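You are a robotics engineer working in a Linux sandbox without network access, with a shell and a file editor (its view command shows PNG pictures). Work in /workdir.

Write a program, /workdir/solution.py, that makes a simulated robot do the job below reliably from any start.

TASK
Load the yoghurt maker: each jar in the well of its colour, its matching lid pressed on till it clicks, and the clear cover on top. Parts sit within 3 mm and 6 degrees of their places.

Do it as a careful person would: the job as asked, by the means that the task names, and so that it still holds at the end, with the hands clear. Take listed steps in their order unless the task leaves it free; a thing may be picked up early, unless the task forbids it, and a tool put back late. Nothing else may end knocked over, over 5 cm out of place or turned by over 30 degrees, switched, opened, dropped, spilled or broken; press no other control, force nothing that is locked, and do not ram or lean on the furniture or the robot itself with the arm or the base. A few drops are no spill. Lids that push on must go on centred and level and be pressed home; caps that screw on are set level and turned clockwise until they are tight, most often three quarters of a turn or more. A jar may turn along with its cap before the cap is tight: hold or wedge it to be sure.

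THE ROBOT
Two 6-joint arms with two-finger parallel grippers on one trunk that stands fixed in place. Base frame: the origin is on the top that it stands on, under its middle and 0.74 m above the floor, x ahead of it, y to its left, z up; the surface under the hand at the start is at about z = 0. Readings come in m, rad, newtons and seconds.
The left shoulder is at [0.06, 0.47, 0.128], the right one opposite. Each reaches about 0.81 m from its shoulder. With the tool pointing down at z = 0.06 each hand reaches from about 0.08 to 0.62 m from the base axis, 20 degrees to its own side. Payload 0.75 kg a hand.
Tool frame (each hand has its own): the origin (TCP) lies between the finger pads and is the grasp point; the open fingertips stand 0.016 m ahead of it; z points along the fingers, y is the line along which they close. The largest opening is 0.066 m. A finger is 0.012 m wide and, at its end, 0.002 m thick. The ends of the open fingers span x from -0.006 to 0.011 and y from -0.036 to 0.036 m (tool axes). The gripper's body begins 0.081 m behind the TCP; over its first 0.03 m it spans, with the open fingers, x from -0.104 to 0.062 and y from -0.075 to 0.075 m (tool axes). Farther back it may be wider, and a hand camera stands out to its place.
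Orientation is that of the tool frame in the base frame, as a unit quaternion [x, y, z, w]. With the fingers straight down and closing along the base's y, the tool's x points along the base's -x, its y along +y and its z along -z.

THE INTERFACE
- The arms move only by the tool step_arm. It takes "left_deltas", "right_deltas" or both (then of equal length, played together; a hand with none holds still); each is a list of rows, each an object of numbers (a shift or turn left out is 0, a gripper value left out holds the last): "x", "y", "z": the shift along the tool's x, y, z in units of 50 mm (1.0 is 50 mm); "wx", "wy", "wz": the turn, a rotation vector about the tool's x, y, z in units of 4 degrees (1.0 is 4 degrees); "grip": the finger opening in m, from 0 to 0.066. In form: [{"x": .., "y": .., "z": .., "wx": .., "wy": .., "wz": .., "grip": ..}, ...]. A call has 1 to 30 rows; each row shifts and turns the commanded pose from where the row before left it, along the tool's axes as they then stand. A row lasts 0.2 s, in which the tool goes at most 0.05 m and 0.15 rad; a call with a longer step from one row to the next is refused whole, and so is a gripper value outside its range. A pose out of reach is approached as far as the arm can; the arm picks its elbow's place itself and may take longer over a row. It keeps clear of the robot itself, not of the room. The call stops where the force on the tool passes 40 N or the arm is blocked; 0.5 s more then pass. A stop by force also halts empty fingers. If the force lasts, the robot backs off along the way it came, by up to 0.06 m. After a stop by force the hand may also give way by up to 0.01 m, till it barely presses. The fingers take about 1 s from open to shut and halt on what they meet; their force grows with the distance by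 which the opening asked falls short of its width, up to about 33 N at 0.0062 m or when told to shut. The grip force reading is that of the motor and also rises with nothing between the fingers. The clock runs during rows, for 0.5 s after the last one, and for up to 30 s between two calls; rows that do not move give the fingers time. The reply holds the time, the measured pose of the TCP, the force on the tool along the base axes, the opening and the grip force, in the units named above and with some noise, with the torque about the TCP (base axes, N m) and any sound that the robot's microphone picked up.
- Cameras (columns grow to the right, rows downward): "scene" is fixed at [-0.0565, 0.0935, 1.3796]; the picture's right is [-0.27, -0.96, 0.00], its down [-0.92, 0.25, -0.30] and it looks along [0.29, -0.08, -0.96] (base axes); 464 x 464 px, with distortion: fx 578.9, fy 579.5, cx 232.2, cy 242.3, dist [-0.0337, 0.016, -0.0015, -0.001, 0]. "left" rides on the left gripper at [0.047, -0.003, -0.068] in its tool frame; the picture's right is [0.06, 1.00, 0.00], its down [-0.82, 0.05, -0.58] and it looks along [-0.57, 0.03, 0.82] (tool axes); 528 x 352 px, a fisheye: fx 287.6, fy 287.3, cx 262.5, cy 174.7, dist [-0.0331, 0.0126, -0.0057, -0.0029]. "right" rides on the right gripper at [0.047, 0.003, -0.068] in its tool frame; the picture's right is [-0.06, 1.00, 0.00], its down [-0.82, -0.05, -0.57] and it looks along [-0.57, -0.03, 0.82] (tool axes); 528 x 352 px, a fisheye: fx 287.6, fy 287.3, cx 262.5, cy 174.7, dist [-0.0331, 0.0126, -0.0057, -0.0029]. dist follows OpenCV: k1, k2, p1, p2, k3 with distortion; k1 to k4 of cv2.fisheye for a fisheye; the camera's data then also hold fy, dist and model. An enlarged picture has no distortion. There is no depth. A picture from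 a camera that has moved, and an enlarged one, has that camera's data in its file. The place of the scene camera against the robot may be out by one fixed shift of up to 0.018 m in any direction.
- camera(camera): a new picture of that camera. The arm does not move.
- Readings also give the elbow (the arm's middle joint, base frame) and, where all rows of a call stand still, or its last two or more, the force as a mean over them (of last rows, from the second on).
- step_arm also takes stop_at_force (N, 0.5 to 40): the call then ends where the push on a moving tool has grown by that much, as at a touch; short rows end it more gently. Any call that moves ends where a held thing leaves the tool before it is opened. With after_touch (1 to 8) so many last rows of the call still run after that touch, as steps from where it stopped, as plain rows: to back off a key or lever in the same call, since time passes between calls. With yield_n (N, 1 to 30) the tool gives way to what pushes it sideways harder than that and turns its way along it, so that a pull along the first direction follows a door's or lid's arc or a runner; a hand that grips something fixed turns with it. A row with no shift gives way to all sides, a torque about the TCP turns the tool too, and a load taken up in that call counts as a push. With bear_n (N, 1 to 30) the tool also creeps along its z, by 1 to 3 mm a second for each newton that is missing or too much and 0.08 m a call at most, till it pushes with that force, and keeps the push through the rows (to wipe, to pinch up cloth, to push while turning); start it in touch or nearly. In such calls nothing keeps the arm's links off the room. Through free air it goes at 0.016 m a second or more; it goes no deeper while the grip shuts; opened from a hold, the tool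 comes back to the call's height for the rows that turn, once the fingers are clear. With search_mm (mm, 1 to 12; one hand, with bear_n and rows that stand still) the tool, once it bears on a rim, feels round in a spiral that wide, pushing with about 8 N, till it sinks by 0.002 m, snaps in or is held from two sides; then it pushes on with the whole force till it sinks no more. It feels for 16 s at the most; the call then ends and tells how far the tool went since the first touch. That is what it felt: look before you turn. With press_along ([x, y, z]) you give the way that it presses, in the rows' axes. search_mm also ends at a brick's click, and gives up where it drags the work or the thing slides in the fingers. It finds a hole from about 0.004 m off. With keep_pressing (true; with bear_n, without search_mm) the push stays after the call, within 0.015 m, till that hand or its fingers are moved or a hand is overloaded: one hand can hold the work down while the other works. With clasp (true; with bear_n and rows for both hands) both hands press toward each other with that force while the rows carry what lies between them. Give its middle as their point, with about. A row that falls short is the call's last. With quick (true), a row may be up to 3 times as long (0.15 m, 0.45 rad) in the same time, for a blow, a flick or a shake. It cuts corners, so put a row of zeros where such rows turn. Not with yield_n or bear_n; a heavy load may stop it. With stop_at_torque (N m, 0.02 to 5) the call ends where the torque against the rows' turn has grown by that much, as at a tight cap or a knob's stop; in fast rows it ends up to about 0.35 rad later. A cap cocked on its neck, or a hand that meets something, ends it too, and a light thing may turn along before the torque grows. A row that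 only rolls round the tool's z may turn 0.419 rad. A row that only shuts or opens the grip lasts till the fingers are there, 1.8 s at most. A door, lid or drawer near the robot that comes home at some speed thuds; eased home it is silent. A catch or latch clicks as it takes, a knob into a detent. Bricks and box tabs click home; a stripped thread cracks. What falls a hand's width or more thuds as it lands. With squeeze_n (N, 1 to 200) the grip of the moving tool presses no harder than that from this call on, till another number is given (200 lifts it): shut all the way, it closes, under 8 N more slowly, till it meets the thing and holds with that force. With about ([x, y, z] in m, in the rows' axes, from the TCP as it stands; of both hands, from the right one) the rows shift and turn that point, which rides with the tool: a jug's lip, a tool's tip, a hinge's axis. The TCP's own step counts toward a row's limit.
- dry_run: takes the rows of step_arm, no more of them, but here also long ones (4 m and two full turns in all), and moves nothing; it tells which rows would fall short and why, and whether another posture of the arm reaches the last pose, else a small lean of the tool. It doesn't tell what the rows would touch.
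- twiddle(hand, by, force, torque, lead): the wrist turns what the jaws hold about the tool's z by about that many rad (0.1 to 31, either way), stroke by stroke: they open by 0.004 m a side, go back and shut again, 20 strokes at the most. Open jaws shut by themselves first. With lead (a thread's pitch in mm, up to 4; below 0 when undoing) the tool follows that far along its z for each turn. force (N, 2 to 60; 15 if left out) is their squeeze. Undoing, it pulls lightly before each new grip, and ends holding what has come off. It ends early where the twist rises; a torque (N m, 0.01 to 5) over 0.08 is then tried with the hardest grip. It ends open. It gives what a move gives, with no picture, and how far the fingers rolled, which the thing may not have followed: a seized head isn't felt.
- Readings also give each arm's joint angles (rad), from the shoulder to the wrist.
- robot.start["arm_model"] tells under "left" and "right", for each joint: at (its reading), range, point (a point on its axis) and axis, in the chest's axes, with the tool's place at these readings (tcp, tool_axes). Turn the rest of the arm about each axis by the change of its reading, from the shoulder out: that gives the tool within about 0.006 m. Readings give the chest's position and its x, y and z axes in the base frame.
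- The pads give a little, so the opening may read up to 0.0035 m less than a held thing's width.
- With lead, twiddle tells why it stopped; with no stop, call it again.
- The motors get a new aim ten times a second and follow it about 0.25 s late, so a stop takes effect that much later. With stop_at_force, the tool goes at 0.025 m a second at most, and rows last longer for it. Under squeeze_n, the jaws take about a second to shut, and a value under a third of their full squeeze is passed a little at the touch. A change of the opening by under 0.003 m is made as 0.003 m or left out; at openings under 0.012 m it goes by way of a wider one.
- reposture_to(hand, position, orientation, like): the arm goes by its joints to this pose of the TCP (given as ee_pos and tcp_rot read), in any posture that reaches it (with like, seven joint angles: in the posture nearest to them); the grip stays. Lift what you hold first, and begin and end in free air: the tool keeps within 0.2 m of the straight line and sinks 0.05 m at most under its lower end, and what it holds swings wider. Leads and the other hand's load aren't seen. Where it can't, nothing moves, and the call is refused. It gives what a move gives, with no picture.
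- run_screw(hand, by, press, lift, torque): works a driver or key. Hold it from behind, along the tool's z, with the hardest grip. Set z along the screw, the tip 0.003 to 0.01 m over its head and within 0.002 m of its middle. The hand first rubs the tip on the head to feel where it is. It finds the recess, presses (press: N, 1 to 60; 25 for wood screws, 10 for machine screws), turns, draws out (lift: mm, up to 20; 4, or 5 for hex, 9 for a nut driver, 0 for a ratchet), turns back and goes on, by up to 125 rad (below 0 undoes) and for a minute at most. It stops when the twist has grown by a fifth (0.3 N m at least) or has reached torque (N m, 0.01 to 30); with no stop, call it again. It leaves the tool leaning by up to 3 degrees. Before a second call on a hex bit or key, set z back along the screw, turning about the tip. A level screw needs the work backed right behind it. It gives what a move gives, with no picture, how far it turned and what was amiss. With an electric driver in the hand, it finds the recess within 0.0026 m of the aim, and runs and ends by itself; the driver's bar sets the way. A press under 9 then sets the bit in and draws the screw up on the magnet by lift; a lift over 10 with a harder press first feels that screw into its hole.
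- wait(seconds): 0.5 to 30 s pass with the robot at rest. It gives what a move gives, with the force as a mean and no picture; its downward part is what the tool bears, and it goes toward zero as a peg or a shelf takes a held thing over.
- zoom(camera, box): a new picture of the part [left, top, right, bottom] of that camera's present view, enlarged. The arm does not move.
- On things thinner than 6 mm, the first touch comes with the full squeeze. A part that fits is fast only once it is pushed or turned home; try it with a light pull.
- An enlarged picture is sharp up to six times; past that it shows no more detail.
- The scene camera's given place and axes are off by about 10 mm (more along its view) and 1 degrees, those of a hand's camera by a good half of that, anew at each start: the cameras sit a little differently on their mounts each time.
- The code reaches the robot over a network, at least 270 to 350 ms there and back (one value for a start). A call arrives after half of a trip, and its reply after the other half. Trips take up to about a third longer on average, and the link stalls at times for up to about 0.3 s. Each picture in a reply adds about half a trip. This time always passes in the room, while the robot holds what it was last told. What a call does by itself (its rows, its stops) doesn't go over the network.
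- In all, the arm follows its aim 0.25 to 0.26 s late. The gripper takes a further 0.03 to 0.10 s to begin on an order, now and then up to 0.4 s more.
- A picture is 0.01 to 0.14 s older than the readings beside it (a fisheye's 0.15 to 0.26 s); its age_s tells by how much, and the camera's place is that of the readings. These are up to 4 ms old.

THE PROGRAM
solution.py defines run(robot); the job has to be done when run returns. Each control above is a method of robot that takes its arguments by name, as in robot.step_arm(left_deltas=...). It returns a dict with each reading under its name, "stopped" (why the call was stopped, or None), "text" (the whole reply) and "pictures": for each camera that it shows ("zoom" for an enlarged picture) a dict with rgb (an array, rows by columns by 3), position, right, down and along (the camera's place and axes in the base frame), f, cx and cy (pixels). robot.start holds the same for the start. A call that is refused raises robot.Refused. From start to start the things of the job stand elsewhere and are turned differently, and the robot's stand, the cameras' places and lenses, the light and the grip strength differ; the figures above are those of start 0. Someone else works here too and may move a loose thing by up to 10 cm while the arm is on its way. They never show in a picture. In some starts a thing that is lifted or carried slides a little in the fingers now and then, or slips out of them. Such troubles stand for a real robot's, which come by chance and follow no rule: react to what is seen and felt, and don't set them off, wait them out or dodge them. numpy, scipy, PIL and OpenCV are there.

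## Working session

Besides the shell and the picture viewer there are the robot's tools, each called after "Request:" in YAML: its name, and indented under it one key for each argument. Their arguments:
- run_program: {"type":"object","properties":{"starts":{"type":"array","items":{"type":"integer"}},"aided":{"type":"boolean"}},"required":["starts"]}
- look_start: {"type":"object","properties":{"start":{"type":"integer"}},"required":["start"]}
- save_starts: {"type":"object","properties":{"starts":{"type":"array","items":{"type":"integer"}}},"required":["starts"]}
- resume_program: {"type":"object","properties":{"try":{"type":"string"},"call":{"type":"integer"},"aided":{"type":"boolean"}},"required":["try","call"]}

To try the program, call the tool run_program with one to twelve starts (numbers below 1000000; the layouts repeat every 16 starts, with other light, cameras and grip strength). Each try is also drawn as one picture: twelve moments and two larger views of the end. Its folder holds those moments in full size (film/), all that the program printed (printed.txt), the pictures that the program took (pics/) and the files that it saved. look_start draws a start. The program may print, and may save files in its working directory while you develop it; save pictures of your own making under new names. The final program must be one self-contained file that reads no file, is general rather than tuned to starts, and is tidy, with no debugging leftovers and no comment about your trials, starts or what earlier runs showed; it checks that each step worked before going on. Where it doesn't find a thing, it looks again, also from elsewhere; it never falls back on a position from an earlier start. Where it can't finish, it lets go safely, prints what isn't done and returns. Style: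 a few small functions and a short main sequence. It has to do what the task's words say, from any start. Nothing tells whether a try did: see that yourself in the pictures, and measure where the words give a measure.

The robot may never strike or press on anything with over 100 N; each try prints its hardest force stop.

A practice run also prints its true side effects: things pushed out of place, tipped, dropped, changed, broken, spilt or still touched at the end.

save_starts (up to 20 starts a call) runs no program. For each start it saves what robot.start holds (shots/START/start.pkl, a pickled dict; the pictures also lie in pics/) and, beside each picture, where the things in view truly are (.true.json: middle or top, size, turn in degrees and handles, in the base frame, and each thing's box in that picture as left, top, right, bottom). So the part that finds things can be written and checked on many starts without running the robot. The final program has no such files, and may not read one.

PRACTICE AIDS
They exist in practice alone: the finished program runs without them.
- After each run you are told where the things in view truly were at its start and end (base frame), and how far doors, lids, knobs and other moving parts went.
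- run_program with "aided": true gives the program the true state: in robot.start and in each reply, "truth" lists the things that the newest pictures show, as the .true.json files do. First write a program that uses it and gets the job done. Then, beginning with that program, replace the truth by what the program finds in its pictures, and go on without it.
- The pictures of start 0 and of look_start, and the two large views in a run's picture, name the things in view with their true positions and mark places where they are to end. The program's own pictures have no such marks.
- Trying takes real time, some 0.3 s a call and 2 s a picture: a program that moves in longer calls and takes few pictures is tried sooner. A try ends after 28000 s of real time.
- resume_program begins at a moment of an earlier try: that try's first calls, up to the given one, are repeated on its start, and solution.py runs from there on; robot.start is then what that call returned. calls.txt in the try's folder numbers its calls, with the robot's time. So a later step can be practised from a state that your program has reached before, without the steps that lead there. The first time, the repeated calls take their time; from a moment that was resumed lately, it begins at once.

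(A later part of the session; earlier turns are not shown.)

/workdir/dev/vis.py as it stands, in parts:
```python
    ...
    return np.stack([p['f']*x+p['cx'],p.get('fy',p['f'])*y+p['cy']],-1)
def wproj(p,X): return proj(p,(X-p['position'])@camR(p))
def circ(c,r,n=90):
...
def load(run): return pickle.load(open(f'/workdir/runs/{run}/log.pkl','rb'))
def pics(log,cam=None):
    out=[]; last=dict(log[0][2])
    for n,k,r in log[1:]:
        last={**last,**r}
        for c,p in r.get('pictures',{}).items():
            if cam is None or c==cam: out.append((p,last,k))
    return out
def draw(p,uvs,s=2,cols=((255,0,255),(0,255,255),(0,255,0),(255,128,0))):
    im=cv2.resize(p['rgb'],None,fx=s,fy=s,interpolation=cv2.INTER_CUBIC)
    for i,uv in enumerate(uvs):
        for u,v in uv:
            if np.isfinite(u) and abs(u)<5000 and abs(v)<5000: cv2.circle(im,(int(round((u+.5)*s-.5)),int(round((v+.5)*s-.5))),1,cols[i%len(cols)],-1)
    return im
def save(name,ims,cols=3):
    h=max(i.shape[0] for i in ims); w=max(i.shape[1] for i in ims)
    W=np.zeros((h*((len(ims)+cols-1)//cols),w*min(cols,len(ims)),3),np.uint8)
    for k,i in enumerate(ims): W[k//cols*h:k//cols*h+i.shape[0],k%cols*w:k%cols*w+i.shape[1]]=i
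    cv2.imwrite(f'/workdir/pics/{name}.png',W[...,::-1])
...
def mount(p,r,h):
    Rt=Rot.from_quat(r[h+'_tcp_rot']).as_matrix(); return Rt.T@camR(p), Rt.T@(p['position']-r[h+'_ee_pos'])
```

View /workdir/pics/h_009_start18.png

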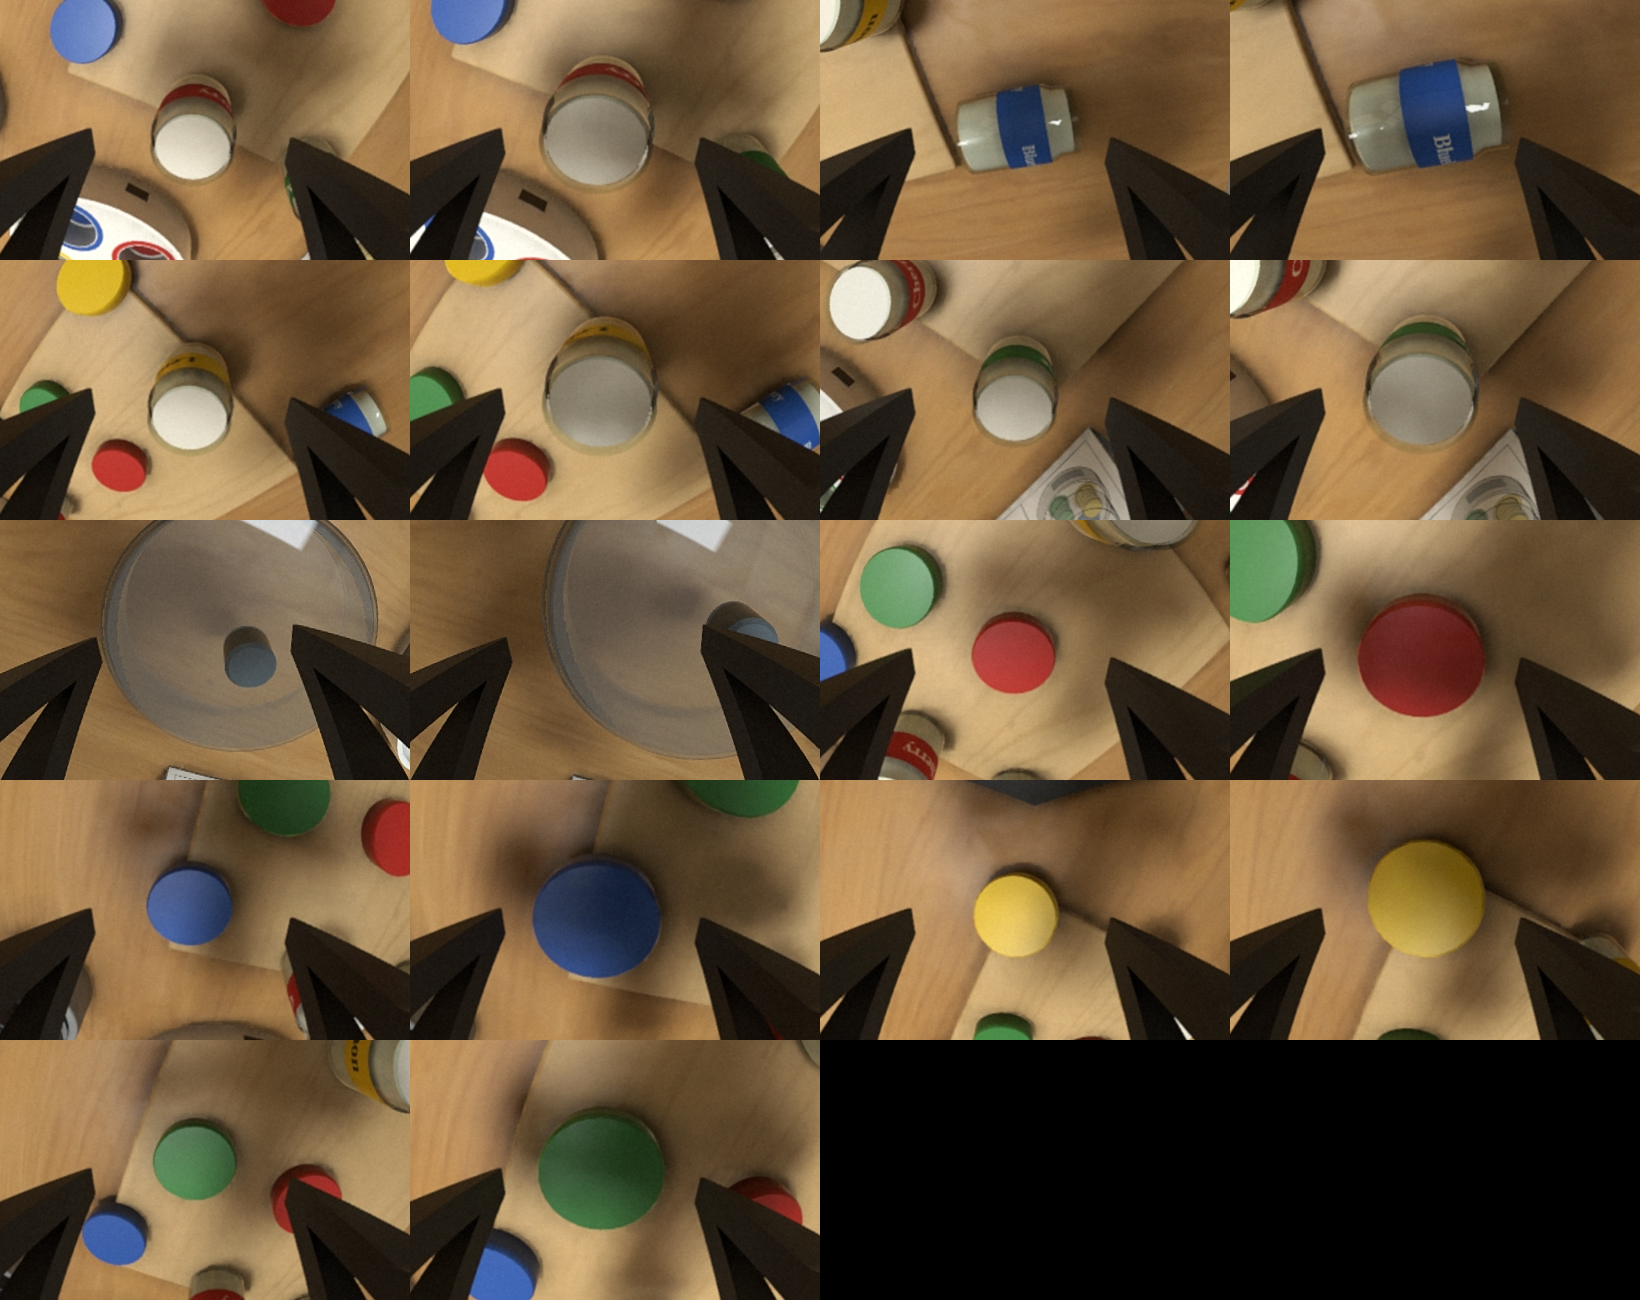

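```bash
cd /workdir/dev && cat > /tmp/s3.py <<'E'
import sys,json,glob; sys.path.insert(0,'/workdir/dev')
from vis import *
L={}
for s in range(56):
    for f in glob.glob(f'/workdir/shots/{s}/pics/*.true.json'):
        d=json.load(open(f)); d=d if isinstance(d,list) else d.get('things',d)
        for t in d: L.setdefault(s%16,{}).setdefault(t['name'],t)
pickle.dump(L,open('/workdir/dev/layouts.pkl','wb'))
ANG=dict(blue=135,red=45,green=-45,yellow=-135)
for k in range(16):
    T=L[k]; m=T['yoghurt maker']; c=np.array(m['centre'][:2])
    o=''
    for n,a in ANG.items():
        w=c+.056*np.array([np.cos(np.radians(m['yaw']+a)),np.sin(np.radians(m['yaw']+a))])
        o+=' %s L%.3f R%.3f'%(n[0],np.hypot(*(w-(.06,.47))),np.hypot(*(w-(.06,-.47))))
    ly=[(t['name'][:5],t['centre'],t['yaw'],t['tilt']) for t in T.values() if 'yoghurt jar' in t['name'] and t['tilt']>5]
    print(k,c,o,'cov R%.3f'%np.hypot(*(c-(.06,-.47))),ly)
print(L[2]['blueberry yoghurt jar'],L[2]['yellow jar lid'],L[2]['clear cover'],L[2]['yoghurt board'],L[2]['yoghurt leaflet'])
print([L[k]['yoghurt board']['yaw'] for k in range(16)])
log=load('008_start6'); P=pics(log,'left'); print(len(P))
save('held',[P[i][0]['rgb'] for i in (0,1,2,3,-8,-3)],3)
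print(log[0][2]['arm_model']['left'])
E
python3 /tmp/s3.py
```

```text
0 [ 0.29  -0.129]  b L0.624 R0.466 r L0.694 R0.401 g L0.664 R0.357 y L0.590 R0.428 cov R0.411 []
1 [ 0.366 -0.123]  b L0.615 R0.469 r L0.652 R0.519 g L0.721 R0.464 y L0.687 R0.407 cov R0.463 []
2 [ 0.187 -0.111]  b L0.544 R0.415 r L0.575 R0.428 g L0.646 R0.352 y L0.619 R0.336 cov R0.381 [('blueb', [0.337, 0.366, 0.025], -5.0, 90)]
3 [ 0.353 -0.105]  b L0.589 R0.493 r L0.647 R0.520 g L0.701 R0.449 y L0.649 R0.417 cov R0.468 []
4 [ 0.321 -0.103]  b L0.597 R0.506 r L0.675 R0.461 g L0.665 R0.395 y L0.586 R0.447 cov R0.450 []
5 [ 0.292 -0.085]  b L0.585 R0.503 r L0.655 R0.436 g L0.622 R0.396 y L0.549 R0.469 cov R0.449 [('cherr', [0.503, 0.055, 0.04], 71.0, 48)]
6 [0.286 0.021]  b L0.488 R0.593 r L0.556 R0.524 g L0.523 R0.488 y L0.450 R0.562 cov R0.541 []
7 [0.315 0.016]  b L0.511 R0.602 r L0.575 R0.532 g L0.536 R0.497 y L0.466 R0.571 cov R0.549 [('blueb', [0.42, 0.458, 0.025], -175.0, 90)]
8 [ 0.333 -0.112]  b L0.608 R0.505 r L0.687 R0.465 g L0.680 R0.396 y L0.601 R0.442 cov R0.450 [('blueb', [0.526, 0.291, 0.025], -94.0, 90)]
9 [ 0.256 -0.078]  b L0.532 R0.458 r L0.559 R0.492 g L0.633 R0.425 y L0.609 R0.385 cov R0.438 [('blueb', [0.415, 0.356, 0.025], -4.0, 90)]
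10 [ 0.293 -0.133]  b L0.623 R0.465 r L0.697 R0.406 g L0.674 R0.354 y L0.597 R0.421 cov R0.410 []
11 [ 0.312 -0.101]  b L0.600 R0.503 r L0.674 R0.447 g L0.652 R0.391 y L0.575 R0.454 cov R0.447 [('blueb', [0.536, 0.234, 0.025], -102.0, 90)]
12 [ 0.285 -0.122]  b L0.629 R0.464 r L0.689 R0.390 g L0.643 R0.366 y L0.578 R0.444 cov R0.414 [('lemon', [0.347, 0.372, 0.025], 8.0, 90)]
13 [ 0.333 -0.108]  b L0.644 R0.503 r L0.695 R0.428 g L0.639 R0.406 y L0.583 R0.484 cov R0.453 [('blueb', [0.506, 0.35, 0.025], 170.0, 90)]
14 [ 0.217 -0.065]  b L0.534 R0.486 r L0.608 R0.414 g L0.586 R0.384 y L0.509 R0.461 cov R0.434 [('blueb', [0.437, 0.31, 0.025], -87.0, 90)]
15 [0.325 0.015]  b L0.515 R0.607 r L0.581 R0.540 g L0.544 R0.499 y L0.473 R0.571 cov R0.553 []
{'name': 'blueberry yoghurt jar', 'centre': [0.337, 0.366, 0.025], 'size': [0.05, 0.05, 0.072], 'yaw': -5.0, 'tilt': 90, 'foot_top_z': [-0.01, 0.06], 'box': [66, 188, 96, 207]} {'name': 'yellow jar lid', 'centre': [0.119, 0.302, 0.015], 'size': [0.052, 0.052, 0.016], 'yaw': -154.0, 'tilt': 17, 'foot_top_z': [-0.003, 0.033], 'box': [83, 264, 103, 284]} {'name': 'clear cover', 'centre': [0.249, -0.382, 0.041], 'size': [0.184, 0.184, 0.082], 'yaw': 165.0, 'tilt': 0, 'foot_top_z': [0.0, 0.082], 'box': [310, 207, 381, 276]} {'name': 'yoghurt board', 'centre': [0.237, 0.186, 0.005], 'size': [0.25, 0.25, 0.01], 'yaw': -91.0, 'tilt': 0, 'foot_top_z': [0.0, 0.01], 'box': [91, 192, 189, 283]} {'name': 'yoghurt leaflet', 'centre': [0.51, -0.138, 0.133], 'size': [0.42, 0.193, 0.265], 'yaw': -88.0, 'tilt': 0, 'foot_top_z': [0.0, 0.265], 'box': [180, 81, 354, 186]}
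[-90.0, -90.0, -91.0, -90.0, -94.0, -90.0, -90.0, -90.0, -90.0, -90.0, -90.0, -97.0, -87.0, -97.0, -90.0, -88.0]
54
{'at': [0.08866, -0.35727, 0.0, 1.59733, 0.00087, 1.91288, 0.08988], 'range': [[-3.05433, 3.05433], [-1.81514, 1.22173], [0.0, 0.0], [0.03491, 3.10669], [-3.05433, 3.05433], [-1.8326, 2.19911], [-3.05433, 3.05433]], 'point': [[0.06, 0.47, -0.048], [0.06, 0.47, 0.0], [0.06, 0.47, 0.0], [0.0111, 0.4744, 0.3019], [0.1995, 0.4576, 0.3669], [0.2937, 0.4492, 0.3994], [0.2925, 0.4492, 0.2946]], 'axis': [[0.0, 0.0, -1.0], [0.0886, 0.9961, 0.0], [0.0, 0.0, 0.0], [0.0886, 0.9961, 0.0], [-0.942, 0.0838, -0.3248], [0.0889, 0.996, -0.0009], [0.0113, -0.0002, 0.9999]], 'slides': [False, False, False, False, False, False, False], 'tcp': [0.2915, 0.4492, 0.1996], 'tool_axes': [[-0.9999, -0.0016, 0.0105], [-0.0016, 1.0, 0.0002], [-0.0105, 0.0002, -0.9999]]}
```

View /workdir/pics/held.png

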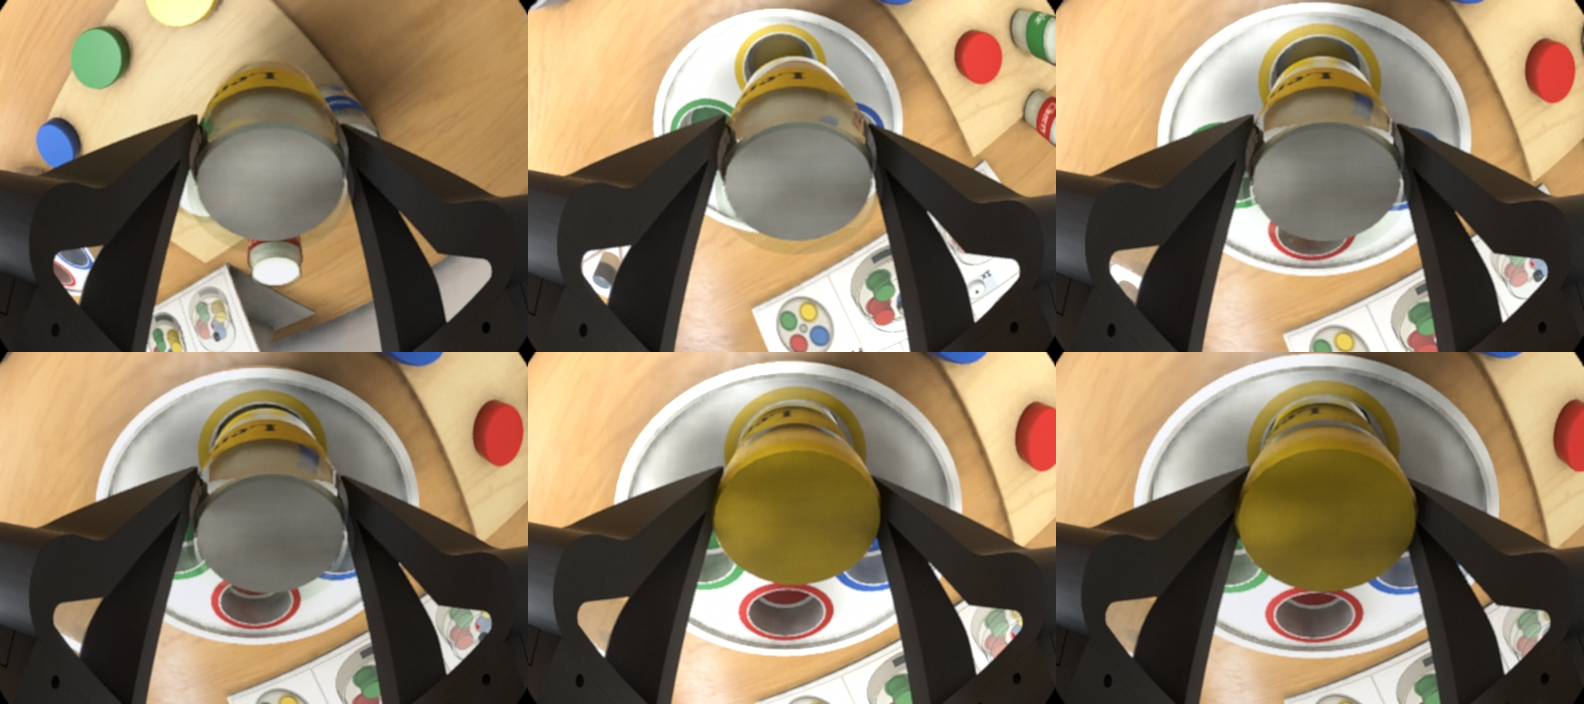

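```bash
mkdir -p /workdir/src && cd /workdir/src && cat > p1_vision.py <<'E'
"""Loads the yoghurt maker: the jars into their wells, the lids onto the jars, the cover on top.

Things are found by fitting their outlines to the hand cameras' pictures, and every approach is
steered by what the hand's own camera sees. Lengths are in mm, angles in degrees, poses are 4 x 4.
"""
from collections import namedtuple

import cv2
import numpy as np
from scipy.spatial.transform import Rotation

COLOURS = ("blue", "red", "green", "yellow")
WELL_ANGLE = dict(blue=135, red=45, green=-45, yellow=-135)
DECK, WELL_FLOOR, LID_SEAT, OPEN = 40, 14, 76, 66
Body = namedtuple("Body", "radius height")
BODY = dict(jar=Body(25, 72), lid=Body(26, 16), cover=Body(92, 82), maker=Body(100, 50))
UP = np.array([0.0, 0.0, 1.0])


# ---------------------------------------------------------------- poses

def shift(x=0.0, y=0.0, z=0.0):
    pose = np.eye(4)
    pose[:3, 3] = x, y, z
    return pose


def turn(x=0.0, y=0.0, z=0.0):
    pose = np.eye(4)
    pose[:3, :3] = Rotation.from_rotvec([x, y, z], degrees=True).as_matrix()
    return pose


def carry(pose, points):
    """The points as the pose, or each of a stack of poses, moves them."""
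    return points @ np.swapaxes(pose[..., :3, :3], -1, -2) + pose[..., None, :3, 3]


def nudged(pose, step):
    """The pose shifted by step[:3] and turned about its own origin by step[3:], in base axes."""
    return shift(*(pose[:3, 3] + step[:3])) @ turn(*step[3:]) @ shift(*-pose[:3, 3]) @ pose


def gap(a, b):
    """The step that nudges pose a onto pose b."""
    spin = Rotation.from_matrix(b[:3, :3] @ a[:3, :3].T).as_rotvec(degrees=True)
    return np.r_[b[:3, 3] - a[:3, 3], spin]


def swing(a, b):
    """The shortest turn from direction a to direction b, as a rotation vector."""
    axis = np.cross(a, b)
    return axis / (norm(axis) + 1e-9) * np.degrees(np.arctan2(norm(axis), a @ b))


def lean(pose):
    return norm(swing(UP, pose[:3, 2]))


def norm(v):
    return np.linalg.norm(v, axis=-1)


def polar(radius, angle):
    angle = np.radians(angle)
    return np.stack([radius * np.cos(angle), radius * np.sin(angle), 0 * angle], -1)


def bearing(v):
    return np.degrees(np.arctan2(v[..., 1], v[..., 0]))


def wrap(angle):
    return (angle + 180) % 360 - 180


def well(maker, colour, height):
    return maker @ shift(*polar(56, WELL_ANGLE[colour]) + height * UP)


# ---------------------------------------------------------------- outlines
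# An outline is a list of strokes. A stroke has the tint that lies on its left, and a function
# that gives its points, in the thing's frame, for a stack of eye places.

def tint(name, rgb):
    """How much pixels show a tint, whatever the light's strength."""
    r, g, b = np.moveaxis(np.log(rgb + 12), -1, 0)
    if name == "red":
        return r - g - 0.6 * np.maximum(g - b, 0)
    if name == "green":
        return g - np.maximum(r, b)
    if name == "blue":
        return b - np.maximum(r, g)
    if name == "yellow":
        return g - b - 1.4 * abs(r - g)
    if name == "dark":
        return -(r + g + b) / 4
    if name == "pale":
        return 3 * (g - r)
    return -(np.maximum(np.maximum(r, g), b) - np.minimum(np.minimum(r, g), b))


Stroke = namedtuple("Stroke", "tint points crisp", defaults=[False])


def line(a, b, count=12):
    return lambda eye: np.linspace(a, b, count) + 0 * eye[:, None]


def disc(radius, z, centre=(0, 0, 0), count=40):
    """A circle that is seen from above."""
    ring = polar(radius, np.linspace(0, 360, count, endpoint=False)) + centre + z * UP
    return lambda eye: ring + np.where(eye[:, 2] - z > 0.3 * norm(eye), 0, np.nan)[:, None, None]


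def wall(radius, start, end, count=12):
    """A line on the side of a cylinder; its ends are (across, z), across from -1 to 1 as seen."""
    across, z = np.linspace(start, end, count).T

    def points(eye):
        half = np.degrees(np.arccos(np.minimum(1, radius / (norm(eye[:, :2]) + 1e-9))))
        return polar(radius, bearing(eye)[:, None] + half[:, None] * across) + z[:, None] * UP
    return points


def jar_outline(colour):
    corners = [(-1, 28), (1, 28), (1, 54), (-1, 54), (-1, 28)]
    label = [Stroke(colour, wall(25, a, b, 16 if a[1] == b[1] else 6)) for a, b in zip(corners, corners[1:])]
    return label + [Stroke("grey", disc(20.3, 68), True), Stroke("grey", wall(24, (-0.7, 2), (0.7, 2)))]


def lid_outline(colour):
    return [Stroke(colour, disc(26, 16, count=60), True)]


def maker_outline():
    rings = [Stroke(c, disc(33, DECK, polar(56, WELL_ANGLE[c]))) for c in COLOURS]
    return rings + [Stroke("grey", disc(100, 50, count=100))]


def cover_outline():
    return [Stroke("grey", disc(92, 0, count=80)), Stroke("blue", disc(12.5, 82), True)]


def sheet_outline(name, corners):
    return [Stroke(name, line(a, b, 20)) for a, b in zip(corners, corners[1:])]


def finger_edge(side, width):
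    edge = np.array([(11.9, 62.2, -32.1), (5, 34.3, 15.8), (4.8, 33, 16), (-4.9, 33, 16), (-10.3, 33, -21.1)])
    return ((edge + (0, (width - OPEN) / 2, 0)) * (1, side, 1))[::-side]


def finger_outline(width):
    edges = [finger_edge(side, width) for side in (-1, 1)]
    return [Stroke("dark", line(b, a)) for e in edges for a, b in zip(e, e[1:]) if norm(a - b) > 5]


OUTLINE = {("jar", c): jar_outline(c) for c in COLOURS} | {("lid", c): lid_outline(c) for c in COLOURS} | {
    ("maker", None): maker_outline(),
    ("cover", None): cover_outline(),
    ("board", None): sheet_outline("pale", [(125, 125, 10), (-125, 125, 10), (-125, -125, 10), (125, -125, 10), (125, 125, 10)]),
    ("leaflet", None): sheet_outline("grey", [(67, 210, 132), (0, 210, 0), (0, -210, 0), (67, -210, 132)]),
}


# ---------------------------------------------------------------- pictures

Fit = namedtuple("Fit", "pose support seen")


class View:
    """One picture of a hand camera, with the camera's pose."""

    def __init__(self, picture, eye):
        self.eye = eye
        self.focal = np.array([picture["f"], picture["fy"]])
        self.centre = np.array([picture["cx"], picture["cy"]])
        self.dist = picture["dist"]
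        self.rgb = cv2.GaussianBlur(picture["rgb"].astype(np.float32), (0, 0), 0.7)
        self.grid = np.stack(np.meshgrid(*map(np.arange, self.rgb.shape[1::-1])), -1)
        self.rgb[norm(self.grid - self.centre) > 285] = np.nan

    def _bend(self, angle):
        return 1 + sum(k * angle ** (2 * i + 2) for i, k in enumerate(self.dist))

    def pixels(self, points):
        p = (points - self.eye[:3, 3]) @ self.eye[:3, :3]
        off = norm(p[..., :2]) + 1e-9
        angle = np.minimum(np.arctan2(off, p[..., 2]), 1.4)
        return p[..., :2] * (angle * self._bend(angle) / off)[..., None] * self.focal + self.centre

    def ground(self, pixels, z):
        """Where the pixels' rays meet the level z."""
        p = (pixels - self.centre) / self.focal
        off = angle = norm(p) + 1e-9
        for _ in range(4):
            angle = off / self._bend(angle)
        rays = np.c_[p * (np.sin(angle) / off)[:, None], np.cos(angle)] @ self.eye[:3, :3].T
        return self.eye[:3, 3] + rays * ((z - self.eye[2, 3]) / np.minimum(rays[:, 2], -0.05))[:, None]

    def colours(self, pixels):
        flat = np.nan_to_num(pixels, nan=-9).astype(np.float32).reshape(len(pixels), -1, 2)
        rgb = cv2.remap(self.rgb, flat, None, cv2.INTER_LINEAR, borderValue=(np.nan,) * 3)
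        return rgb.reshape(*pixels.shape[:-1], 3)

    def hide(self, points, margin=4):
        """Blanks the part of the picture that a convex thing with these points takes up."""
        mask = np.zeros(self.rgb.shape[:2], np.uint8)
        hull = cv2.convexHull(self.pixels(points).round().astype(np.int32))
        cv2.fillConvexPoly(mask, hull, 1)
        cv2.polylines(mask, [hull], True, 1, 2 * margin)
        self.rgb[mask > 0] = np.nan

    def trace(self, stroke, poses):
        """A stroke's points, pixels, outward normals and pixel spacing, for a stack of poses."""
        points = stroke.points(carry(np.linalg.inv(poses), self.eye[None, :3, 3])[:, 0])
        pixels = self.pixels(carry(poses, points))
        along = np.gradient(pixels, axis=1)
        length = norm(along) + 1e-9
        return points, pixels, along[..., ::-1] * (-1, 1) / length[..., None], length

    def contrast(self, outline, poses, width):
        """For each pose, how well the tints just inside and outside its outline agree with it."""
        total, seen = 0, 0
        for stroke in outline:
            _, pixels, normal, length = self.trace(stroke, poses)
            inside, outside = (tint(stroke.tint, self.colours(pixels + s * width * normal)) for s in (-1, 1))
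            weight = np.minimum(length, 3)
            total += np.nansum(np.clip((inside - outside) / 0.3, -0.5, 1) * weight, 1)
            seen += np.nansum(np.where(np.isnan(inside + outside), 0.3, 1) * weight, 1)
        return total / (seen + 20)

    def edges(self, stroke, pose, reach):
        """Looks across a stroke for its edge: points, edge pixels, normals, and strengths."""
        points, pixels, normal, length = (a[0] for a in self.trace(stroke, pose[None]))
        steps = np.arange(-reach - 3, reach + 3.1, 0.5)
        across = pixels[:, None] + normal[:, None] * steps[:, None]
        rgb = np.mean([self.colours(across + k * normal[:, None, ::-1] * (-1, 1)) for k in (-1, 0, 1)], 0)
        value = tint(stroke.tint, rgb)
        fall = value[:, 3:-9] - value[:, 9:-3]
        if stroke.crisp:
            fall = norm(np.log((rgb[:, 3:-9] + 12) / (rgb[:, 9:-3] + 12)))
            fall = np.where(np.cumsum(np.diff(fall, prepend=0) * (np.diff(fall, prepend=0) < 0) * (fall > 0.12), 1) < -0.04, 0, fall)
        fall = np.nan_to_num(fall)
        best = (fall * np.exp(-0.5 * (steps[6:-6] / reach) ** 2)).argmax(1)
        rows = np.arange(len(best))
        near = rgb[rows[:, None], best[:, None] + np.arange(2, 11)]
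        jump = near[:, 0] - near[:, -1]
        share = ((near - near[:, -1:]) * jump[:, None]).sum(2) / ((jump ** 2).sum(1)[:, None] + 1e-6)
        offset = steps[best + 2] + 0.5 * (np.clip(share, 0, 1).sum(1) - 0.5)
        strength = np.where(np.isnan(rgb[:, len(steps) // 2 - 5:len(steps) // 2 + 6]).any((1, 2)), np.nan, fall[rows, best])
        return points, pixels + normal * offset[:, None], normal, strength, np.minimum(length / 3, 1)

    def fit(self, outline, guess, slack, reaches=(7, 5, 3, 2)):
        """Draws a pose onto the edges near its outline; slack is the trust in the guess (mm, deg)."""
        pose, slack = guess, np.repeat(slack, 3)
        for reach in reaches:
            found = zip(*(self.edges(stroke, pose, reach) for stroke in outline))
            points, target, normal, strength, weight = map(np.concatenate, found)
            good = (strength > 0.1) & np.isfinite(target[:, 0])

            def misses(poses):
                return ((self.pixels(carry(poses, points[good])) - target[good]) * normal[good]).sum(-1)
            for spread in (reach, reach / 2, reach / 4):
                miss = misses(pose)
                slope = (misses(np.array([nudged(pose, 0.01 * e) for e in np.eye(6)])) - miss) / 0.01
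                pull = slope * weight[good] / (1 + (miss / spread) ** 2) ** 2
                step = np.linalg.solve(pull @ slope.T + np.diag(slack ** -2.0), gap(pose, guess) / slack ** 2 - pull @ miss)
                pose = nudged(pose, step)
        seen = weight[np.isfinite(strength)].sum()
        self.debug = points, target, good, misses(pose)
        return Fit(pose, weight[good][abs(misses(pose)) < 1].sum() / (seen + 3), seen / (np.nansum(weight) + 1e-9))

    def best(self, outline, poses, width, slack, count=1):
        """The fit from the most likely of many poses."""
        score = self.contrast(outline, poses, width)
        return [self.fit(outline, poses[i], slack) for i in np.argsort(-score)[:count]]


def spread(pose, places):
    """Copies of a pose, shifted by each of the places."""
    poses = np.tile(pose, (len(places), 1, 1))
    poses[:, :3, 3] += places
    return poses


def lattice(*axes):
    return np.stack(np.meshgrid(*axes, indexing="ij"), -1).reshape(-1, len(axes))


def camera_pose(picture):
    pose = shift(*1000 * np.array(picture["position"]))
    pose[:3, :3] = Rotation.from_matrix(np.array([picture[k] for k in ("right", "down", "along")]).T).as_matrix()
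    return pose


def tool_pose(reading, side):
    pose = shift(*1000 * np.array(reading[side + "_ee_pos"]))
    pose[:3, :3] = Rotation.from_quat(reading[side + "_tcp_rot"]).as_matrix()
    return pose


def measure_mount(picture, nominal, width):
    """The camera's pose in the tool frame, from where the fingers show."""
    view, steps = View(picture, nominal), np.arange(-14, 15, 2)
    fit = view.best(finger_outline(width), spread(np.eye(4), lattice(steps, steps, steps)), 4, (8, 0.3))[0]
    return fit._replace(pose=np.linalg.inv(fit.pose) @ nominal)
E
cat > /workdir/dev/t1.py <<'E'
import sys,glob,os; sys.path.insert(0,'/workdir/dev'); sys.path.insert(0,'/workdir/src')
from p1_vision import *
import vis
np.set_printoptions(precision=1,suppress=True,linewidth=160)
ims=[]
for run in sorted(os.path.basename(r) for r in glob.glob('/workdir/runs/009*')):
    log=vis.load(run)
    for side in ('left','right'):
        P=vis.pics(log,side); p0=log[0][2]['pictures'][side]
        nom=np.linalg.inv(tool_pose(log[0][2],side))@camera_pose(p0)
        out=[]
        for p,r,k in P[:5]:
            f=measure_mount(p,nom,66); out.append(np.r_[gap(nom,f.pose),f.support*100])
        out=np.array(out); print(run,side,nom[:3,3],np.median(out,0),out.std(0))
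        v=View(p,f.pose); ims.append(vis.draw(p,[v.trace(s,np.eye(4)[None])[1][0] for s in finger_outline(66)],1))
vis.save('m',ims[:9],3)
E
python3 /workdir/dev/t1.py
```

```text
009_start17 left [ 47.1  -2.4 -69.2] [-9.7 -0.3  8.  -0.1  0.2  0.1 70.7] [0.  0.  0.  0.  0.  0.  1.4]
009_start17 right [ 47.1   2.3 -69. ] [-12.   -0.5   7.3   0.    0.2   0.   63. ] [0.  0.  0.  0.  0.  0.  2.4]
009_start18 left [ 47.1  -2.  -69.6] [-2.2  3.7  3.3 -0.1  0.2  0.2 78.1] [0.1 0.1 0.1 0.  0.  0.  2.8]
009_start18 right [ 47.1   2.1 -69.1] [-8.9  3.5 -1.3 -0.   0.1  0.1 46.2] [0.  0.  0.  0.  0.  0.  1.1]
009_start21 left [ 47.2  -3.2 -69.5] [-2.   0.3 -5.   0.1  0.1 -0.2 68.2] [0.  0.  0.  0.  0.  0.  1.7]
009_start21 right [ 46.7   3.3 -69.2] [ 0.2  0.3 -1.8 -0.1  0.2  0.2 85.4] [0.  0.  0.  0.  0.  0.  0.7]
009_start25 left [ 47.3  -3.5 -69.4] [-10.4   2.4   2.1   0.    0.1  -0.   50.4] [0.1 0.2 0.5 0.  0.  0.1 2.6]
009_start25 right [ 47.    3.4 -69.1] [-2.   2.8 -1.7  0.3 -0.  -0.5 84. ] [0.  0.  0.  0.  0.  0.  1.2]
009_start28 left [ 47.   -3.3 -69.3] [-14.    0.7   9.2   0.    0.   -0.1  48.1] [0.1 0.2 0.4 0.  0.  0.1 5.1]
009_start28 right [ 46.8   3.3 -69.1] [-0.1  0.6 -6.4 -0.3  0.1  0.5 88.2] [0.  0.1 0.1 0.  0.  0.  0.6]
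009_start29 left [ 47.2  -3.1 -69. ] [-14.1   4.8   1.9   0.    0.1  -0.   53.2] [0.1 0.2 0.5 0.  0.  0.1 1.8]
009_start29 right [ 47.4   3.  -69. ] [-5.9 -3.5  7.3 -0.2  0.2  0.4 70.4] [0.  0.  0.  0.  0.  0.  0.7]
009_start30 left [ 47.   -2.5 -69.6] [-15.1   6.4  13.4  -0.    0.1   0.   55.4] [0.1 0.  0.1 0.  0.  0.  1.1]
009_start30 right [ 47.3   2.3 -69. ] [ -2.4  -0.9 -10.7  -0.1   0.2   0.1  82.3] [0.  0.  0.  0.  0.  0.  1.5]
009_start43 left [ 46.8  -2.7 -69.4] [-10.3   0.5   8.1   0.1   0.1  -0.2  55.7] [0.1 0.  0.1 0.  0.  0.  1.9]
009_start43 right [ 47.6   2.6 -69.1] [-8.3  6.2 -4.7 -0.2  0.3  0.3 78.3] [0.  0.  0.  0.  0.  0.  1.2]
009_start46 left [ 46.5  -3.2 -69.3] [-2.9 -3.6  4.  -0.  -0.1  0.1 81.1] [0.  0.  0.1 0.  0.  0.  1.2]
009_start46 right [ 47.2   3.1 -68.9] [-1.1 -2.7 -6.  -0.   0.2  0.  82.4] [0.  0.  0.  0.  0.  0.  0.6]
009_start47 left [ 47.5  -3.  -69.3] [ 3.1 -4.7  0.7  0.1  0.   0.  80.9] [0.  0.  0.1 0.  0.  0.  1.1]
009_start47 right [ 46.6   2.9 -69.2] [-7.9 -8.6  2.4  0.1  0.2 -0.2 69.3] [0.  0.  0.  0.  0.  0.  0.5]
009_start49 left [ 47.5  -2.9 -69.4] [-12.8   0.1   4.6  -0.1   0.    0.3  54.6] [0.  0.  0.  0.  0.  0.  1.7]
009_start49 right [ 43.5   2.9 -64.8] [  5.5   1.8 -16.6  -0.1   0.2   0.   91.1] [0.  0.1 0.1 0.  0.  0.  2. ]
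009_start51 left [ 46.9  -2.5 -69.6] [-0.7 -3.4 -4.4  0.2 -0.1 -0.2 83.9] [0.1 0.  0.1 0.  0.  0.  2.4]
009_start51 right [ 47.3   2.2 -69.1] [-11.8  -4.    0.6  -0.    0.2   0.1  69.3] [0.  0.  0.  0.  0.  0.  1.1]
```

View /workdir/pics/m.png

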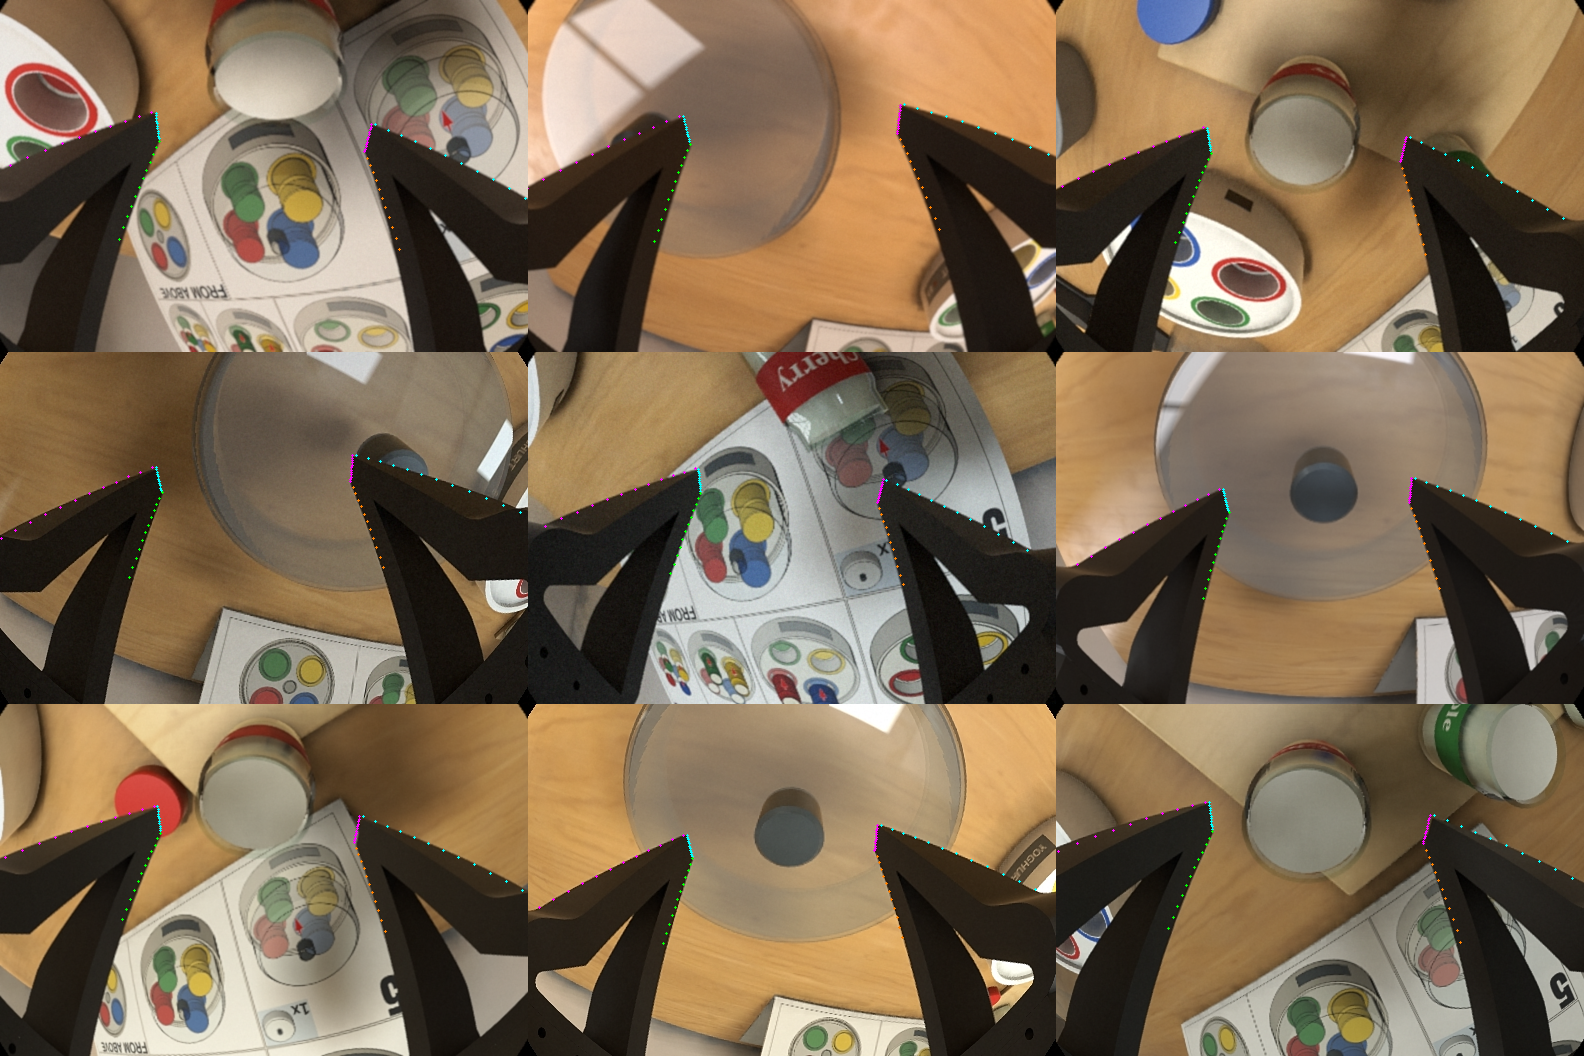

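```bash
cd /workdir/dev && cat > t2.py <<'E'
import sys,glob,os,pickle; sys.path.insert(0,'/workdir/dev'); sys.path.insert(0,'/workdir/src')
from p1_vision import *
import p1_vision as V, vis
from scipy.optimize import least_squares
from scipy.sparse import lil_matrix
np.set_printoptions(precision=1,suppress=True,linewidth=160)
D=[]
for s in range(56):
    st=pickle.load(open(f'/workdir/shots/{s}/start.pkl','rb'))
    for side in ('left','right'):
        p=st['pictures'][side]; nom=np.linalg.inv(tool_pose(st,side))@camera_pose(p)
        if abs(nom[0,3]-47)>1.2 or abs(nom[2,3]+69.2)>1.2: continue
        f=measure_mount(p,nom,66); D.append([p,nom,gap(nom,f.pose)])
print(len(D))
# lines of the +y finger, each on its own
E0=np.array([[(11.9,62.2,-32.1),(5,34.3,15.8)],[(4.8,33,16),(-4.9,33,16)],[(-4.9,33,16),(-10.3,33,-21.1)],[(-11.5,33,-26),(-17,33,-50)]])
def lines(E):
    out=[]
    for sd in (-1,1):
        for a,b in E*(1,sd,1):
            out.append((a,b) if sd==1 else (b,a))
    return out
E=E0.copy()
for it,reach in enumerate((7,6,4,3,2,2)):
    obs=[]
    for p,nom,d in D:
        v=View(p,nudged(nom,d)); o=[]
        for a,b in lines(E):
            a,b=a+.12*(b-a),b+.12*(a-b)
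            pts,tg,n,st,w=v.edges(Stroke('dark',line(a,b,14)),np.eye(4),reach)
            o.append((tg,n,(np.nan_to_num(st)>.15)&np.isfinite(tg[:,0])))
        obs.append((v,np.nan_to_num(np.concatenate([x[0] for x in o])),np.concatenate([x[1] for x in o]),np.concatenate([x[2] for x in o])))
    def unpack(x):
        E=E0+x[:24].reshape(4,2,3); E[1:,:,1]=33; return E
    t=np.linspace(.12,.88,14)[:,None]
    def res(x):
        E=unpack(x); X=np.concatenate([a+t*(b-a) for a,b in lines(E)]); r=[]
        for i,(v,tg,n,ok) in enumerate(obs):
            d=x[24+6*i:30+6*i]; v.eye=nudged(D[i][1],d); e=((v.pixels(X)-tg)*n).sum(1)*ok
            sc=reach/4; r.append(np.sign(e)*sc*np.sqrt(np.log1p((e/sc)**2))/.6); r.append(d/[6,6,6,.6,.6,.6])
        return np.concatenate(r+[x[:24]/10])
    x0=np.r_[(E-E0).ravel(),np.concatenate([d[2] for d in D])]
    S=lil_matrix((118*len(D)+24,len(x0))); S[:,:24]=1
    for i in range(len(D)): S[118*i:118*i+118,24+6*i:30+6*i]=1
    o=least_squares(res,x0,jac_sparsity=S,max_nfev=12,x_scale='jac')
    E=unpack(o.x); dd=o.x[24:].reshape(-1,6)
    for i in range(len(D)): D[i][2]=dd[i]
    r=o.fun[:-24].reshape(len(D),118)[:,:112].reshape(len(D),8,14)*.6
    print(it,E.reshape(4,6).tolist().__repr__()[:0],'mean',dd.mean(0),'sd',dd.std(0),'rms',(np.sqrt((r**2).mean((0,2)))*10))
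print(E.reshape(4,6)); print(r.mean(0)*10)
for i in (0,1): print(dd[i::2].mean(0))
dc=np.array([D[i][1][:3,:3].T@dd[i,:3] for i in range(len(D))]); print(dc.mean(0),dc.std(0))
ims=[]
for i in np.argsort(dd[:,0])[[0,3,30,60,-4,-1]]:
    v=obs[i][0]; v.eye=nudged(D[i][1],dd[i]); ims.append(vis.draw(D[i][0],[v.pixels(np.linspace(a,b,12)) for a,b in lines(E)],1))
vis.save('m',ims,3)
E
time python3 t2.py
```

```text
109
0  mean [-2.8 -0.3  0.4 -0.   0.   0. ] sd [4.3 2.8 5.8 0.5 0.6 0.4] rms [5.1 3.1 2.2 2.4 4.2 3.9 3.3 3. ]
1  mean [-1.7 -0.3  0.3 -0.   0.  -0. ] sd [4.2 2.6 5.9 0.6 0.7 0.4] rms [4.3 2.3 2.4 2.5 3.4 3.5 2.9 2.6]
2  mean [-1.3 -0.3  0.2 -0.  -0.  -0. ] sd [4.2 2.6 5.8 0.6 0.7 0.4] rms [2.6 1.6 2.3 1.5 2.1 2.3 2.5 1.5]
3  mean [-0.6 -0.3 -0.1 -0.  -0.  -0. ] sd [4.2 2.8 5.8 0.7 0.6 0.4] rms [2.2 2.1 3.3 1.8 1.9 1.9 3.3 1.8]
4  mean [-0.6 -0.3 -0.1 -0.  -0.  -0. ] sd [4.2 2.7 5.7 0.6 0.7 0.4] rms [1.6 1.3 3.2 2.3 1.5 1.2 3.1 2. ]
5  mean [-0.2 -0.3 -0.4 -0.  -0.   0. ] sd [4.3 2.6 5.7 0.6 0.6 0.4] rms [1.7 4.3 3.3 1.6 1.5 4.2 3.2 1.6]
[[ 19.5  45.2 -26.2  11.9  36.    5.2]
 [  9.2  33.   15.9  -3.1  33.   13.7]
 [  0.6  33.   20.   -4.7  33.   -7.4]
 [ -4.4  33.  -10.4  -9.5  33.  -42.5]]
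[[ 0.  -0.3 -0.1 -0.1 -0.2 -0.  -0.4 -0.1 -0.2  0.  -0.1  0.2  0.2  0.3]
 [ 3.   6.1  6.5  4.2 -0.  -3.2 -3.7 -3.  -2.1 -1.3 -0.3  0.6  1.4  2.3]
 [ 1.3  0.6  0.2 -0.5 -0.6 -1.1 -1.3 -1.7  2.2  7.7  5.4  0.8  0.2 -0.2]
 [-0.1  0.5  0.6  0.7  0.6  0.5  0.3  0.1  0.1 -0.1  0.1  0.1  0.   1.8]
 [-0.1 -0.   0.3  0.2 -0.  -0.  -0.1 -0.4 -0.1 -0.1 -0.  -0.2 -0.1  0.1]
 [ 2.6  1.8  0.9 -0.1 -1.1 -2.  -2.8 -3.7 -3.5 -0.6  4.1  6.5  5.7  2.1]
 [ 0.1 -0.1  0.2  4.5  7.4  1.8 -1.8 -1.5 -1.1 -0.8 -0.4  0.1  0.5  1.1]
 [ 1.7 -0.1 -0.2 -0.2 -0.   0.2  0.3  0.4  0.5  0.6  0.8  0.6  0.7 -0. ]]
[-0.9 -0.2  1.   0.1 -0.1 -0. ]
[ 0.5 -0.4 -1.7 -0.2  0.1  0. ]
[-0.3  0.4 -0.2] [2.5 2.9 6.6]
real	0m36.196s
user	0m44.058s
sys	0m1.706s
```

```bash
cd /workdir/dev && python3 - <<'E'
s=open('t2.py').read()
s=s.replace("E=E0+x[:24].reshape(4,2,3); E[1:,:,1]=33; return E","E=E0+x[:24].reshape(4,2,3)*MASK; return E")
s=s.replace("E=E0.copy()","E=E0.copy(); MASK=np.zeros((4,2,3)); MASK[0,:,:2]=1; MASK[1,:,2]=1; MASK[2:,:,0]=1")
s=s.replace("E0=np.array([[(11.9,62.2,-32.1),(5,34.3,15.8)],[(4.8,33,16),(-4.9,33,16)],[(-4.9,33,16),(-10.3,33,-21.1)],[(-11.5,33,-26),(-17,33,-50)]])",
"E0=np.array([[(11.9,58,-25),(5,34.3,16)],[(4.8,33,16),(-4.9,33,16)],[(-4.9,33,16),(-9,33,-15)],[(-10,33,-24),(-15,33,-50)]])")
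s=s.replace("r.append(d/[6,6,6,.6,.6,.6])","r.append(np.r_[D[i][1][:3,:3].T@d[:3],d[3:]]/[2.7,2.7,6.6,.6,.6,.6])").replace("max_nfev=12","max_nfev=25").replace("(7,6,4,3,2,2)","(7,6,4,3,3,2,2,2)")
open('t2.py','w').write(s)
E
time python3 t2.py
```

```text
109
0  mean [-1.6 -0.3  1.8 -0.  -0.  -0. ] sd [4.2 2.6 5.9 0.6 0.7 0.4] rms [5.7 3.1 2.1 2.2 4.6 4.4 2.9 2.4]
1  mean [ 0.1 -0.3 -0.5 -0.  -0.  -0. ] sd [4.  2.5 5.9 0.6 0.8 0.4] rms [4.4 5.7 1.7 2.3 3.7 6.  2.  2.2]
2  mean [-0.2 -0.3  0.2 -0.  -0.  -0. ] sd [4.  2.5 5.8 0.6 0.8 0.4] rms [3.4 7.1 1.6 1.8 2.8 7.2 1.6 1.8]
3  mean [-0.2 -0.3  0.2 -0.  -0.  -0. ] sd [4.  2.5 5.8 0.6 0.8 0.4] rms [2.7 7.2 1.5 1.7 2.3 7.3 1.5 1.5]
4  mean [-0.5 -0.3  0.4 -0.  -0.  -0. ] sd [4.  2.6 5.8 0.6 0.8 0.4] rms [2.7 7.8 1.5 1.7 2.4 7.9 1.5 1.6]
5  mean [-0.5 -0.3  0.5 -0.  -0.  -0. ] sd [4.  2.6 5.8 0.6 0.8 0.4] rms [2.1 5.9 1.4 1.6 1.9 5.7 1.2 1.3]
6  mean [-0.5 -0.3  0.5 -0.  -0.  -0. ] sd [4.  2.6 5.9 0.6 0.8 0.4] rms [2.3 4.2 1.4 1.6 2.1 4.  1.2 1.4]
7  mean [-0.6 -0.3  0.5 -0.  -0.  -0. ] sd [4.  2.7 5.9 0.6 0.8 0.4] rms [2.3 3.3 1.4 1.6 2.1 3.2 1.2 1.3]
[[ 20.9  39.1 -25.   10.1  29.8  16. ]
 [  4.8  33.   42.2  -4.9  33.   -4.9]
 [ -0.9  33.   16.   -6.3  33.  -15. ]
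 [ -7.9  33.  -24.  -12.3  33.  -50. ]]
[[ 2.8  2.2 -0.2 -0.9 -0.9 -0.9 -0.7 -0.6 -0.4 -0.5 -0.2  0.1  0.5  0.9]
 [ 1.1  0.5 -0.3 -1.2 -1.6 -1.8  5.7  8.3  1.   0.   0.   0.   0.1 -0. ]
 [-0.1 -0.1  0.2  0.1  0.1 -0.1 -0.   0.   0.  -0.1 -0.2 -0.  -0.2 -0. ]
 [ 0.1 -0.1  0.2 -0.2  0.1 -0.2  0.   0.2  0.1  0.1 -0.1 -0.5  0.2  0.2]
 [ 1.   0.7  0.6  0.2 -0.2 -0.3 -0.4 -0.6 -0.8 -0.7 -0.8 -0.3  1.   2. ]
 [ 0.2  0.3  0.3  0.2  0.   0.3  7.2  5.7 -1.8 -1.6 -1.2 -0.3  0.5  1.1]
 [-0.1 -0.1 -0.1 -0.2 -0.1  0.   0.  -0.   0.1 -0.   0.1 -0.3 -0.1 -0.1]
 [-0.2  0.   0.1  0.1  0.2 -0.1 -0.  -0.  -0.   0.2  0.   0.1  0.1  0.2]]
[-1.2 -0.3  1.9  0.1 -0.2 -0.1]
[ 0.1 -0.3 -0.9 -0.2  0.1  0.1]
[-0.3  0.2  0.8] [2.6 2.6 6.6]
real	1m20.982s
user	1m45.321s
sys	0m1.687s
```

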